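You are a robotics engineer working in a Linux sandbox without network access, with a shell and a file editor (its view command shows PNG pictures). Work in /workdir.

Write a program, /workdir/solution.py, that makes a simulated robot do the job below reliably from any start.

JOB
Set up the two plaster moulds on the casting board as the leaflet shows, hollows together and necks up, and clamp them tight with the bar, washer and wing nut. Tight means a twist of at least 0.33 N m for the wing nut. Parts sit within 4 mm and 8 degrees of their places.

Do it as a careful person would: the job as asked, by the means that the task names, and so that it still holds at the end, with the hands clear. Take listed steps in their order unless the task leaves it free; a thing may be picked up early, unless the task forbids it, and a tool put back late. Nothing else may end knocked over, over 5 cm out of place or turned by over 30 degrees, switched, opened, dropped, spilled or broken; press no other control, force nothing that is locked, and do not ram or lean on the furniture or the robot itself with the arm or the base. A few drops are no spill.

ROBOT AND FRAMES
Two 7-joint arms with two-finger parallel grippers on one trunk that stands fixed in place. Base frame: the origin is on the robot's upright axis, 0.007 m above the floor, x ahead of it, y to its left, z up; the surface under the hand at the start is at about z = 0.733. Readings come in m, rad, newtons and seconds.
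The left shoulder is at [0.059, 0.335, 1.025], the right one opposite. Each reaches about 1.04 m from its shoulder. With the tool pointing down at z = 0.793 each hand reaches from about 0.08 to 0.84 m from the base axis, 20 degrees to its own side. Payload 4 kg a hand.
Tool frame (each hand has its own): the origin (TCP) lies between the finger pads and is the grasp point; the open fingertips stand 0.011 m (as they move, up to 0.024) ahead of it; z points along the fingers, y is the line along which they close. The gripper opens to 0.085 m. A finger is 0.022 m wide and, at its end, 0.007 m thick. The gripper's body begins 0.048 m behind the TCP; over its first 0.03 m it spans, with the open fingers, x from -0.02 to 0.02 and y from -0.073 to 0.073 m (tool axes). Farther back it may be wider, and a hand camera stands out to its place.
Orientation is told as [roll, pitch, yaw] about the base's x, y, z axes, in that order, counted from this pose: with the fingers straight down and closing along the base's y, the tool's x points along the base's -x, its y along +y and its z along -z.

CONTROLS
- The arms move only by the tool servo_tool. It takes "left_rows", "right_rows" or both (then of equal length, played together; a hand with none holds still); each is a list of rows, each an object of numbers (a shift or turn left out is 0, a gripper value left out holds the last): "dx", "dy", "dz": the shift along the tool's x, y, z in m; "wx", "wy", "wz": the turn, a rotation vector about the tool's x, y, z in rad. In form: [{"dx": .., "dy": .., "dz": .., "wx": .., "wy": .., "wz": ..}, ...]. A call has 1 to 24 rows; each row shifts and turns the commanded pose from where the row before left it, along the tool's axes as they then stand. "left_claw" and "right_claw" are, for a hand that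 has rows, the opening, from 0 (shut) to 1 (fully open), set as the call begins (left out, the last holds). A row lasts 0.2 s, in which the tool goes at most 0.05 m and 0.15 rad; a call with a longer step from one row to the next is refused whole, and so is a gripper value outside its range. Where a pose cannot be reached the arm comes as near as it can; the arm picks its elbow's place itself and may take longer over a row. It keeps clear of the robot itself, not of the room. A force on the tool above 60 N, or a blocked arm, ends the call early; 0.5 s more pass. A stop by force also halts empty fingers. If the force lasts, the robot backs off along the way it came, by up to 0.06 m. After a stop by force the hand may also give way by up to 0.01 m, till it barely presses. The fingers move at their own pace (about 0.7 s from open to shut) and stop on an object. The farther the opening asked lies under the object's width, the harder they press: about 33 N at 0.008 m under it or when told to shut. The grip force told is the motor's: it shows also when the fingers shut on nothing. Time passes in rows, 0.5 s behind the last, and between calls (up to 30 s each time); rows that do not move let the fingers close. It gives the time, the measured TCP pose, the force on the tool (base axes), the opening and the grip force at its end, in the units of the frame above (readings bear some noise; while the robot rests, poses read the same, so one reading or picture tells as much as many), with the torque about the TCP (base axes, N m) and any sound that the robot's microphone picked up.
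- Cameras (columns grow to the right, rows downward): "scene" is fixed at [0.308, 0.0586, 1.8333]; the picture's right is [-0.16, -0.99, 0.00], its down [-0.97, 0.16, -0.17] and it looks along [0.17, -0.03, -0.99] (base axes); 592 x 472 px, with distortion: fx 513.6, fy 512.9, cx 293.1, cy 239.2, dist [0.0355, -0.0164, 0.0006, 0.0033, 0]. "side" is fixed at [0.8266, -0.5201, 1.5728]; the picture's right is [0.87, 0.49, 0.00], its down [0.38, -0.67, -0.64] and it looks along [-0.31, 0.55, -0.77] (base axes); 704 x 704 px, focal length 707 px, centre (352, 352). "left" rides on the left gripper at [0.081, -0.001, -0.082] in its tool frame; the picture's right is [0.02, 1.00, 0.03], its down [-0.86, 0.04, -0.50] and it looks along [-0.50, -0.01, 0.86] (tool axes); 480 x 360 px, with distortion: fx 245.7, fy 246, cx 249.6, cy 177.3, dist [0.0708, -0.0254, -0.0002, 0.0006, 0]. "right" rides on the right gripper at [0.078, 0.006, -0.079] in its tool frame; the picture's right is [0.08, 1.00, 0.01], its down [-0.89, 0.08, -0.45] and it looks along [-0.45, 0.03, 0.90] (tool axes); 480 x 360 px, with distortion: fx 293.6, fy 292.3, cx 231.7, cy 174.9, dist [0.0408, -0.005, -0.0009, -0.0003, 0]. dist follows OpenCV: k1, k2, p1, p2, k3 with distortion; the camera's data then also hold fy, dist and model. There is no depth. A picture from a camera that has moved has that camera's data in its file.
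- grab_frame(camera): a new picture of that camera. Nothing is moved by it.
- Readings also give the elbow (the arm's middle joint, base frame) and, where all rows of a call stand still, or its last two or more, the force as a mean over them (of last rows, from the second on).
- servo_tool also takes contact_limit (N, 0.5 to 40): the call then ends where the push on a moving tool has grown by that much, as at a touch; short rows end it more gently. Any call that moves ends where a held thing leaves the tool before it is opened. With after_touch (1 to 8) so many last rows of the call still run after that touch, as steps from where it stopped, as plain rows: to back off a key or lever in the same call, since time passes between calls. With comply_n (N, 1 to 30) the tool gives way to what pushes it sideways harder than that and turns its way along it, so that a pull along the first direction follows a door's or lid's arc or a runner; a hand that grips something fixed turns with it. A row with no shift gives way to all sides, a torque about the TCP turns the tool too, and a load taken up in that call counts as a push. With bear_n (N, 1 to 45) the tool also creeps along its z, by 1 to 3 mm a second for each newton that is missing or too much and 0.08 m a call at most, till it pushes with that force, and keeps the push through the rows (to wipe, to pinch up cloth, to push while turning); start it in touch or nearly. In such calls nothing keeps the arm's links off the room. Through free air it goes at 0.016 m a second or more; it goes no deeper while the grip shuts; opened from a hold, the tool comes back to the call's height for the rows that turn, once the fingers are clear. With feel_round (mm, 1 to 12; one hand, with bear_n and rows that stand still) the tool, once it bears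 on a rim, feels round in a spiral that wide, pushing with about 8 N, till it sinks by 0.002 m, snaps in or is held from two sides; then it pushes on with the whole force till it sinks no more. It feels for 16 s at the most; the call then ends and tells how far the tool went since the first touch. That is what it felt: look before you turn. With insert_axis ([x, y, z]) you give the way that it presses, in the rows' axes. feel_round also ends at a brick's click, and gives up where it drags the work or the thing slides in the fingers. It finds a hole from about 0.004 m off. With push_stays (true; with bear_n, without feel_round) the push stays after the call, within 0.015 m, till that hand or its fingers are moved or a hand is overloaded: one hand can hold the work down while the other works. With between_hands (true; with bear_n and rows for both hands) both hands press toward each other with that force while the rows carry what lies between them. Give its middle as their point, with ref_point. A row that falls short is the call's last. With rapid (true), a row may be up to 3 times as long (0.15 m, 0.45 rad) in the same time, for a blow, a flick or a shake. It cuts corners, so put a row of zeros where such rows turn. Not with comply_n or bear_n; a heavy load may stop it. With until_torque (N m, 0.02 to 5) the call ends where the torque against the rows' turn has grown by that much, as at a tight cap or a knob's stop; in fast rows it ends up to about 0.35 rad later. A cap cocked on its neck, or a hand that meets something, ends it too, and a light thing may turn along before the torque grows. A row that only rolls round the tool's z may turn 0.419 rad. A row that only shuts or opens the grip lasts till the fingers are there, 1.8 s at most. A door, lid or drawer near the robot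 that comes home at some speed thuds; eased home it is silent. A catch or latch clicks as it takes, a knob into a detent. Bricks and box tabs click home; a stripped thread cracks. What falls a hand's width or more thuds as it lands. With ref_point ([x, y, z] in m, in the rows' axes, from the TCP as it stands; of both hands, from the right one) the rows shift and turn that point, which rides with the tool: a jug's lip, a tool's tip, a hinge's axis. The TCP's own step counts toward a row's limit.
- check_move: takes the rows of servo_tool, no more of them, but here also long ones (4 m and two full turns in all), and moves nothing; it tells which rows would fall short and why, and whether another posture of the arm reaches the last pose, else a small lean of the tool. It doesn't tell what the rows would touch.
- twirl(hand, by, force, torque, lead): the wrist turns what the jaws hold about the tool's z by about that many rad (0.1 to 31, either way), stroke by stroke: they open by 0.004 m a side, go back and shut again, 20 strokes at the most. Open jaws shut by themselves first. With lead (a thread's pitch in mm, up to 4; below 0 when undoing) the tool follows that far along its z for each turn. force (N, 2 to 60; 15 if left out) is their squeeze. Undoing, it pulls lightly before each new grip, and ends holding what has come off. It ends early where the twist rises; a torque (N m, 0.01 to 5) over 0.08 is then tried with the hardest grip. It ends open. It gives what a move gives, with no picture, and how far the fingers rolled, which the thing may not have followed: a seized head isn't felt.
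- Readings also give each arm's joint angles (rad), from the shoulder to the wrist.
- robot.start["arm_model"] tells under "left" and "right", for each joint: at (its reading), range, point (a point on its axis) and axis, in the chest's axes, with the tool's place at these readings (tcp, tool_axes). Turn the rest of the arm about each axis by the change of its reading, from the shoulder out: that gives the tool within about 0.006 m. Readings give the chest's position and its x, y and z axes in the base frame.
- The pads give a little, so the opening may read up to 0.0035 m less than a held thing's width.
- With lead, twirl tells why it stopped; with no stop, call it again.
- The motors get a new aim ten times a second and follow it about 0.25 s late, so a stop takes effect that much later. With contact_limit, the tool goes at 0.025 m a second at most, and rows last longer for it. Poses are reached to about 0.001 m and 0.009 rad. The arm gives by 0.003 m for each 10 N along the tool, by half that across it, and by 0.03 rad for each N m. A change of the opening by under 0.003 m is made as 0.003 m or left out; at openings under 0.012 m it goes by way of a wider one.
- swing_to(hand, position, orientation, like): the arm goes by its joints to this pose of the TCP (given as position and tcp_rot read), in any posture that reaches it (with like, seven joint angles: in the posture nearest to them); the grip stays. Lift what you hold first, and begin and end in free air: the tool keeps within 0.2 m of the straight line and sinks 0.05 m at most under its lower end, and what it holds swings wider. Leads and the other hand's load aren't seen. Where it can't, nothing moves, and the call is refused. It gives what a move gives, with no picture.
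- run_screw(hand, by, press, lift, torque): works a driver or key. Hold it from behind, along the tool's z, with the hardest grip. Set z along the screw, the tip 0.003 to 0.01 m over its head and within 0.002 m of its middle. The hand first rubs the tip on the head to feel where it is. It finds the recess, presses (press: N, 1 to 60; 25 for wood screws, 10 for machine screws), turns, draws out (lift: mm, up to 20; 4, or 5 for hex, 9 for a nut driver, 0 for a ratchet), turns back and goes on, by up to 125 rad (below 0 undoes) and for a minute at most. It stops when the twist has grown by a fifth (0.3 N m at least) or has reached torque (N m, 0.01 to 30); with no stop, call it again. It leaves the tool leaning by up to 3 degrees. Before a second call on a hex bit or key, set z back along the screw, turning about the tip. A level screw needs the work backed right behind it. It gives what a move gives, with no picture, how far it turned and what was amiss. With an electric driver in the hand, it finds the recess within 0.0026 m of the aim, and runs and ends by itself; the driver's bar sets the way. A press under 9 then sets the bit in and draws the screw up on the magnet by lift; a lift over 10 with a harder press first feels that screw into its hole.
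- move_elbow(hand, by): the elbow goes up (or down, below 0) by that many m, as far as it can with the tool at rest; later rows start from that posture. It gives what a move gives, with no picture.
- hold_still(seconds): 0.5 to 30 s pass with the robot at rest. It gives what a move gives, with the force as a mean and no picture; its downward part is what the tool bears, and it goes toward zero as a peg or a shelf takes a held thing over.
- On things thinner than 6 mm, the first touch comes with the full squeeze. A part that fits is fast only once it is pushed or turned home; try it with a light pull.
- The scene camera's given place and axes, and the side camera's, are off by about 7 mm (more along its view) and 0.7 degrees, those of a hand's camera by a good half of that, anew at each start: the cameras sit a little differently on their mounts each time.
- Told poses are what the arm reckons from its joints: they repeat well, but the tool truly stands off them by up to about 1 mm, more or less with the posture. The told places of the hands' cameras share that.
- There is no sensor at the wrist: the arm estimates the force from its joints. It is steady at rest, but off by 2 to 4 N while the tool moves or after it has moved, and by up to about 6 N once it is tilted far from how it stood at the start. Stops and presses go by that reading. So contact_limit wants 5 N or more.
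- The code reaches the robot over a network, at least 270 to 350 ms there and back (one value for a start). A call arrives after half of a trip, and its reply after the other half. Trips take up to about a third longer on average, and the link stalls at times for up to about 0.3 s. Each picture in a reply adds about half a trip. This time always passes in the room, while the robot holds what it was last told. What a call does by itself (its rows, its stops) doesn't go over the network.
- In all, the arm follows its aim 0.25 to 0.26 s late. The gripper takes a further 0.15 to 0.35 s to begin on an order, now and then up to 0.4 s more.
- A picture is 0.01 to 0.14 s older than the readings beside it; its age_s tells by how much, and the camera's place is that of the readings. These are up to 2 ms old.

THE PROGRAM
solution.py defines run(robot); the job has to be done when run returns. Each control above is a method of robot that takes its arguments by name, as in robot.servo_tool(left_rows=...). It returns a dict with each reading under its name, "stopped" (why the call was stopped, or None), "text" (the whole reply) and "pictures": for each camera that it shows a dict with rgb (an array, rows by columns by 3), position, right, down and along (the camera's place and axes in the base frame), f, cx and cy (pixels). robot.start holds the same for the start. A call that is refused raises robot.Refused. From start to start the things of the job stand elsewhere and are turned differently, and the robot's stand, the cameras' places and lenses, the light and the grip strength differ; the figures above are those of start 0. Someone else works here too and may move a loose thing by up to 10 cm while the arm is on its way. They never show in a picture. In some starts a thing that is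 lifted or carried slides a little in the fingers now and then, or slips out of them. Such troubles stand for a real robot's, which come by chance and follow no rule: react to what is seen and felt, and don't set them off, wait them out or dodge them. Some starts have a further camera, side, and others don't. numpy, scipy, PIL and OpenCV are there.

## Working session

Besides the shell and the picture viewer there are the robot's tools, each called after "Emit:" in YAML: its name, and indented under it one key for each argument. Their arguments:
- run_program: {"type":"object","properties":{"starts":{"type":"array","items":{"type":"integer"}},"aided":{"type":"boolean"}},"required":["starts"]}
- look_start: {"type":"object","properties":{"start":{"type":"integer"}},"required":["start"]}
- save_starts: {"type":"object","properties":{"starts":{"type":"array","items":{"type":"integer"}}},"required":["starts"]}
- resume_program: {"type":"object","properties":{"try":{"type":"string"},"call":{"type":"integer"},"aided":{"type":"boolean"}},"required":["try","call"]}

Start 0 reads:
t: 0.0
left_position: [0.5068, 0.1955, 0.9927]
left_tcp_rot: [0.0, 0.0, 0.0]
left_wrist_force: [0.0, 0.0, 0.0]
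left_ft_torque: [0.0, 0.0, 0.0]
left_opening: 0.085
left_grasp_force: 0.1
left_joint angles: [-0.159, 0.517, -0.712, 1.482, 0.344, 1.271, 2.55]
left_elbow: [0.2611, 0.3691, 1.3929]
right_position: [0.4239, -0.1789, 1.0704]
right_tcp_rot: [0.003, -0.005, -0.002]
right_wrist_force: [0.0, 0.0, 0.0]
right_ft_torque: [0.0, 0.0, 0.0]
right_opening: 0.085
right_grasp_force: 0.1
right_joint angles: [-0.309, 0.326, -0.96, 1.534, 0.271, 1.415, 2.473]
right_elbow: [0.1819, -0.3769, 1.425]
chest position: [-0.0002, 0.0001, 1.0247]
chest axes: [[1.0, 0.0, 0.0], [0.0, 1.0, 0.0], [0.0, 0.0, 1.0]]
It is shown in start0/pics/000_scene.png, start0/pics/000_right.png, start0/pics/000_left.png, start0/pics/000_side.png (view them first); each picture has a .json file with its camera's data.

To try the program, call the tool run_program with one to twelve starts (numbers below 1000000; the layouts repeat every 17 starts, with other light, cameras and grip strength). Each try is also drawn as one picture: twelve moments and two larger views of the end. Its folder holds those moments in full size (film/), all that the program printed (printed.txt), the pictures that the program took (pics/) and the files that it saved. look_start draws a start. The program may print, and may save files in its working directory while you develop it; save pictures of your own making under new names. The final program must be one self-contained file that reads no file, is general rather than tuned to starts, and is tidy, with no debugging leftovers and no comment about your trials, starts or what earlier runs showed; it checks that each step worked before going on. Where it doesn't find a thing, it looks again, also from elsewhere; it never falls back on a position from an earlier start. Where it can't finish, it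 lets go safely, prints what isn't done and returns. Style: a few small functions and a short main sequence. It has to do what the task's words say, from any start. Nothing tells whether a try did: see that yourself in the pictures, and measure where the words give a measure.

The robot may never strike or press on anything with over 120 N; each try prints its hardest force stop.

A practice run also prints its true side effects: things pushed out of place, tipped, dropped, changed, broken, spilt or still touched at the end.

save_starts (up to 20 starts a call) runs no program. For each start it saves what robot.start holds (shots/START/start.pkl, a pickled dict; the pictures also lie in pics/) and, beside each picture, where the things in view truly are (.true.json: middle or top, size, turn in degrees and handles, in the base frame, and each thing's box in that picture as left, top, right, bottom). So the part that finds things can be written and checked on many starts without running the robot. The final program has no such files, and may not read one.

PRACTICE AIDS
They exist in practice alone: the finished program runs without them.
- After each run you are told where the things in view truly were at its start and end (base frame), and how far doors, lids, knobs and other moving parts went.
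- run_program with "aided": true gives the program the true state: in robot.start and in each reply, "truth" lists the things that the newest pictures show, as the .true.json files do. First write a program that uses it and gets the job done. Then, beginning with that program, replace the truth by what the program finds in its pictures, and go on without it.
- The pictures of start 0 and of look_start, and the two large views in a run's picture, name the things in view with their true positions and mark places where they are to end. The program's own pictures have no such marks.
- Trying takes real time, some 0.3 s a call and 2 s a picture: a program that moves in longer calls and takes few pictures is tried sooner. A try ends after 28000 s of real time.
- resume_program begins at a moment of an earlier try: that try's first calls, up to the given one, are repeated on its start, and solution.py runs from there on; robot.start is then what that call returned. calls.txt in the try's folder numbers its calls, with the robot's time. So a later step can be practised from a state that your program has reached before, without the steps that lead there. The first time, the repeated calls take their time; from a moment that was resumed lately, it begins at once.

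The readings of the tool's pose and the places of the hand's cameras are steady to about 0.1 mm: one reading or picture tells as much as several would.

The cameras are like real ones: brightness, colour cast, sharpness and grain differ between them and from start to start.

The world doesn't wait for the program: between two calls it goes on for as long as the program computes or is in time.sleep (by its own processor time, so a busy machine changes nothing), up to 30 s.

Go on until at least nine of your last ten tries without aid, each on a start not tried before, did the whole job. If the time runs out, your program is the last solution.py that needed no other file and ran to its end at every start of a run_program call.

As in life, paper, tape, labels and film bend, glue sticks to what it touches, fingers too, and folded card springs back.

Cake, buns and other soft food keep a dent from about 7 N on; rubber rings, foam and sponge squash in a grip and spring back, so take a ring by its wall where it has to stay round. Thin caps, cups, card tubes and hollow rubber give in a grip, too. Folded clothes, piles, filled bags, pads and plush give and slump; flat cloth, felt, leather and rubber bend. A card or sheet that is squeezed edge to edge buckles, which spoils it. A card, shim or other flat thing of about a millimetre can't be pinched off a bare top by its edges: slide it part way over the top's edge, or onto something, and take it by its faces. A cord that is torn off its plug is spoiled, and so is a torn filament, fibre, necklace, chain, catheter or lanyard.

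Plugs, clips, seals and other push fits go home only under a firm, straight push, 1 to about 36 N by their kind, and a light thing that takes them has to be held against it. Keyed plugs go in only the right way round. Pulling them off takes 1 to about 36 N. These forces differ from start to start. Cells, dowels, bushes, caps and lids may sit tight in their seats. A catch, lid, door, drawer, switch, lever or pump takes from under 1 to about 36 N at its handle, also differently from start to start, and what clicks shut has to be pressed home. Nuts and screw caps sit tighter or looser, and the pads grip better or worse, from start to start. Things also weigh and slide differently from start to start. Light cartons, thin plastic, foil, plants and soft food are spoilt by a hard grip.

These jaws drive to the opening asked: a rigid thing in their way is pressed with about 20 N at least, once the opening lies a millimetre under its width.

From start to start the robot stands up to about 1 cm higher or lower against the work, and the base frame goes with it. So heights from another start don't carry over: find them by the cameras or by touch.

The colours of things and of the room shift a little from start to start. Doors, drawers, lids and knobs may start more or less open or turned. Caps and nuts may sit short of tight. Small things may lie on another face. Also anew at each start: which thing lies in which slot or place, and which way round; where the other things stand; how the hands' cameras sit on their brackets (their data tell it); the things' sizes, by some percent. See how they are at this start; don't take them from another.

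```bash
cd /workdir; ls -laR . | head -50; cat start0/pics/*.json; nproc; python3 -c "import cv2, scipy, numpy; print(cv2.__version__, scipy.__version__, numpy.__version__)"
```

```text
.:
total 16
drwxr-xr-x  4 agent agent 4096 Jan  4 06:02 .
drwxr-xr-x 22 root  root  4096 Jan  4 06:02 ..
drwxr-xr-x  2 agent agent 4096 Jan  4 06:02 pics
drwxr-xr-x  3 agent agent 4096 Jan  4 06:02 start0

./pics:
total 8
drwxr-xr-x 2 agent agent 4096 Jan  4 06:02 .
drwxr-xr-x 4 agent agent 4096 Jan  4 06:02 ..

./start0:
total 12
drwxr-xr-x 3 agent agent 4096 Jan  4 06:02 .
drwxr-xr-x 4 agent agent 4096 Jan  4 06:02 ..
drwxr-xr-x 2 agent agent 4096 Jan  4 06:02 pics

./start0/pics:
total 1704
drwxr-xr-x 2 agent agent   4096 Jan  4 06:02 .
drwxr-xr-x 3 agent agent   4096 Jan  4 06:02 ..
-rw-r--r-- 1 agent agent    277 Jan  1  1970 000_left.json
-rw-r--r-- 1 agent agent 258633 Jan  1  1970 000_left.png
-rw-r--r-- 1 agent agent    279 Jan  1  1970 000_right.json
-rw-r--r-- 1 agent agent 211026 Jan  1  1970 000_right.png
-rw-r--r-- 1 agent agent    275 Jan  1  1970 000_scene.json
-rw-r--r-- 1 agent agent 433530 Jan  1  1970 000_scene.png
-rw-r--r-- 1 agent agent    196 Jan  1  1970 000_side.json
-rw-r--r-- 1 agent agent 807974 Jan  1  1970 000_side.png
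{"position": [0.4258, 0.1939, 1.074], "right": [-0.025, 0.9993, -0.0282], "down": [0.8646, 0.0357, 0.5012], "along": [0.5019, -0.0119, -0.8648], "f": 245.7, "cx": 249.6, "cy": 177.3, "fy": 246.0, "dist": [0.0708, -0.0254, -0.0002, 0.0006, 0], "model": "radial", "age_s": 0.031}{"position": [0.3451, -0.1736, 1.1495], "right": [-0.0814, 0.9966, -0.0084], "down": [0.8896, 0.0764, 0.4503], "along": [0.4496, 0.0293, -0.8928], "f": 293.6, "cx": 231.7, "cy": 174.9, "fy": 292.3, "dist": [0.0408, -0.005, -0.0009, -0.0003, 0], "model": "radial", "age_s": 0.036}{"position": [0.308, 0.0586, 1.8333], "right": [-0.1649, -0.9863, 0.0], "down": [-0.9721, 0.1625, -0.1694], "along": [0.167, -0.0279, -0.9856], "f": 513.6, "cx": 293.1, "cy": 239.2, "fy": 512.9, "dist": [0.0355, -0.0164, 0.0006, 0.0033, 0], "model": "radial", "age_s": 0.032}{"position": [0.8266, -0.5201, 1.5728], "right": [0.8708, 0.4916, 0.0], "down": [0.3798, -0.6727, -0.635], "along": [-0.3122, 0.553, -0.7725], "f": 707.0, "cx": 352.0, "cy": 352.0, "age_s": 0.026}2
4.12.0 1.16.1 2.3.5
```

View /workdir/start0/pics/000_scene.png

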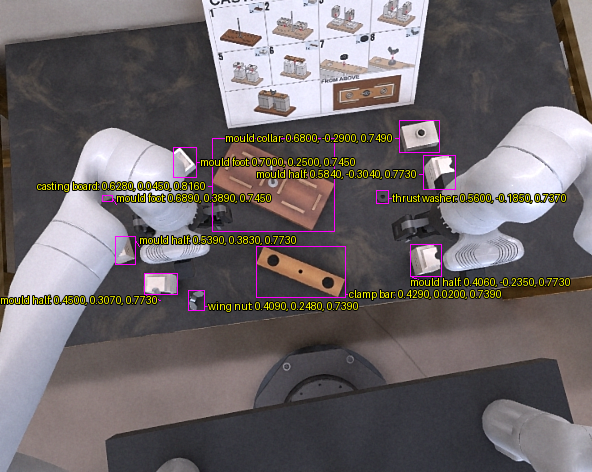

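View /workdir/start0/pics/000_side.png

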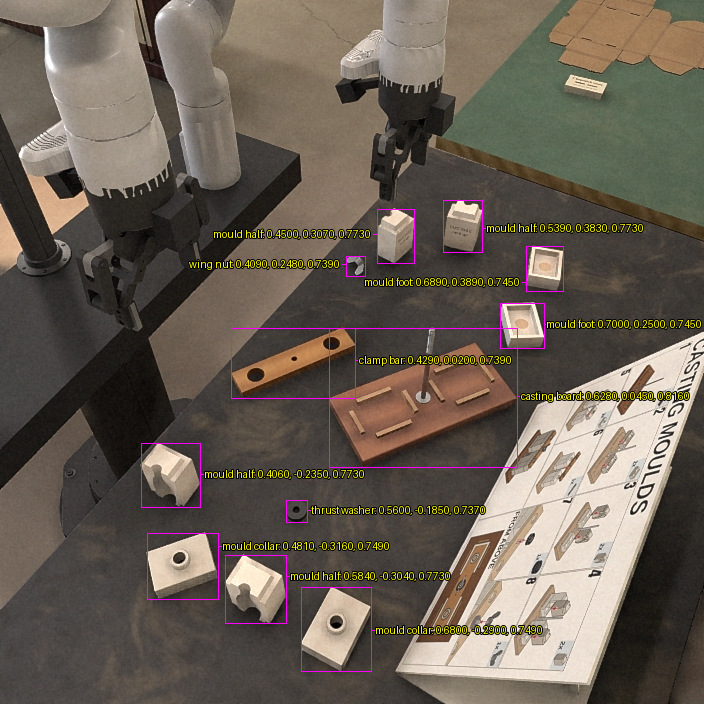

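View /workdir/start0/pics/000_left.png

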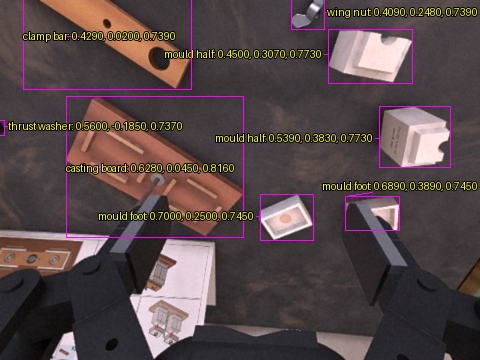

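View /workdir/start0/pics/000_right.png

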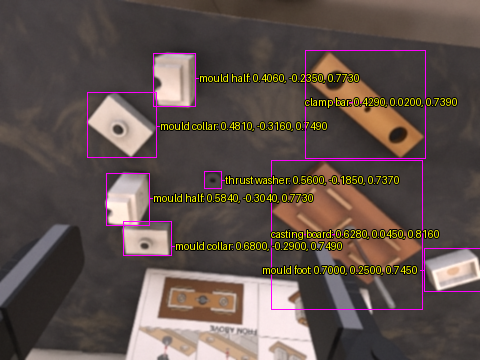

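Emit:
save_starts:
  starts: [0,1,2,3,4,5,6,7,8,9,10,11,12,13,14,15,16]

```text
shots/0: start.pkl, pics/000_scene.true.json, pics/000_right.true.json, pics/000_left.true.json, pics/000_side.true.json
shots/1: start.pkl, pics/000_scene.true.json, pics/000_right.true.json, pics/000_left.true.json, pics/000_side.true.json
shots/2: start.pkl, pics/000_scene.true.json, pics/000_right.true.json, pics/000_left.true.json, pics/000_side.true.json
shots/3: start.pkl, pics/000_scene.true.json, pics/000_right.true.json, pics/000_left.true.json, pics/000_side.true.json
shots/4: start.pkl, pics/000_scene.true.json, pics/000_right.true.json, pics/000_left.true.json, pics/000_side.true.json
shots/5: start.pkl, pics/000_scene.true.json, pics/000_right.true.json, pics/000_left.true.json, pics/000_side.true.json
shots/6: start.pkl, pics/000_scene.true.json, pics/000_right.true.json, pics/000_left.true.json, pics/000_side.true.json
shots/7: start.pkl, pics/000_scene.true.json, pics/000_right.true.json, pics/000_left.true.json, pics/000_side.true.json
shots/8: start.pkl, pics/000_scene.true.json, pics/000_right.true.json, pics/000_left.true.json, pics/000_side.true.json
shots/9: start.pkl, pics/000_scene.true.json, pics/000_right.true.json, pics/000_left.true.json, pics/000_side.true.json
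shots/10: start.pkl, pics/000_scene.true.json, pics/000_right.true.json, pics/000_left.true.json, pics/000_side.true.json
shots/11: start.pkl, pics/000_scene.true.json, pics/000_right.true.json, pics/000_left.true.json, pics/000_side.true.json
shots/12: start.pkl, pics/000_scene.true.json, pics/000_right.true.json, pics/000_left.true.json, pics/000_side.true.json
shots/13: start.pkl, pics/000_scene.true.json, pics/000_right.true.json, pics/000_left.true.json, pics/000_side.true.json
shots/14: start.pkl, pics/000_scene.true.json, pics/000_right.true.json, pics/000_left.true.json, pics/000_side.true.json
shots/15: start.pkl, pics/000_scene.true.json, pics/000_right.true.json, pics/000_left.true.json, pics/000_side.true.json
shots/16: start.pkl, pics/000_scene.true.json, pics/000_right.true.json, pics/000_left.true.json, pics/000_side.true.json
```

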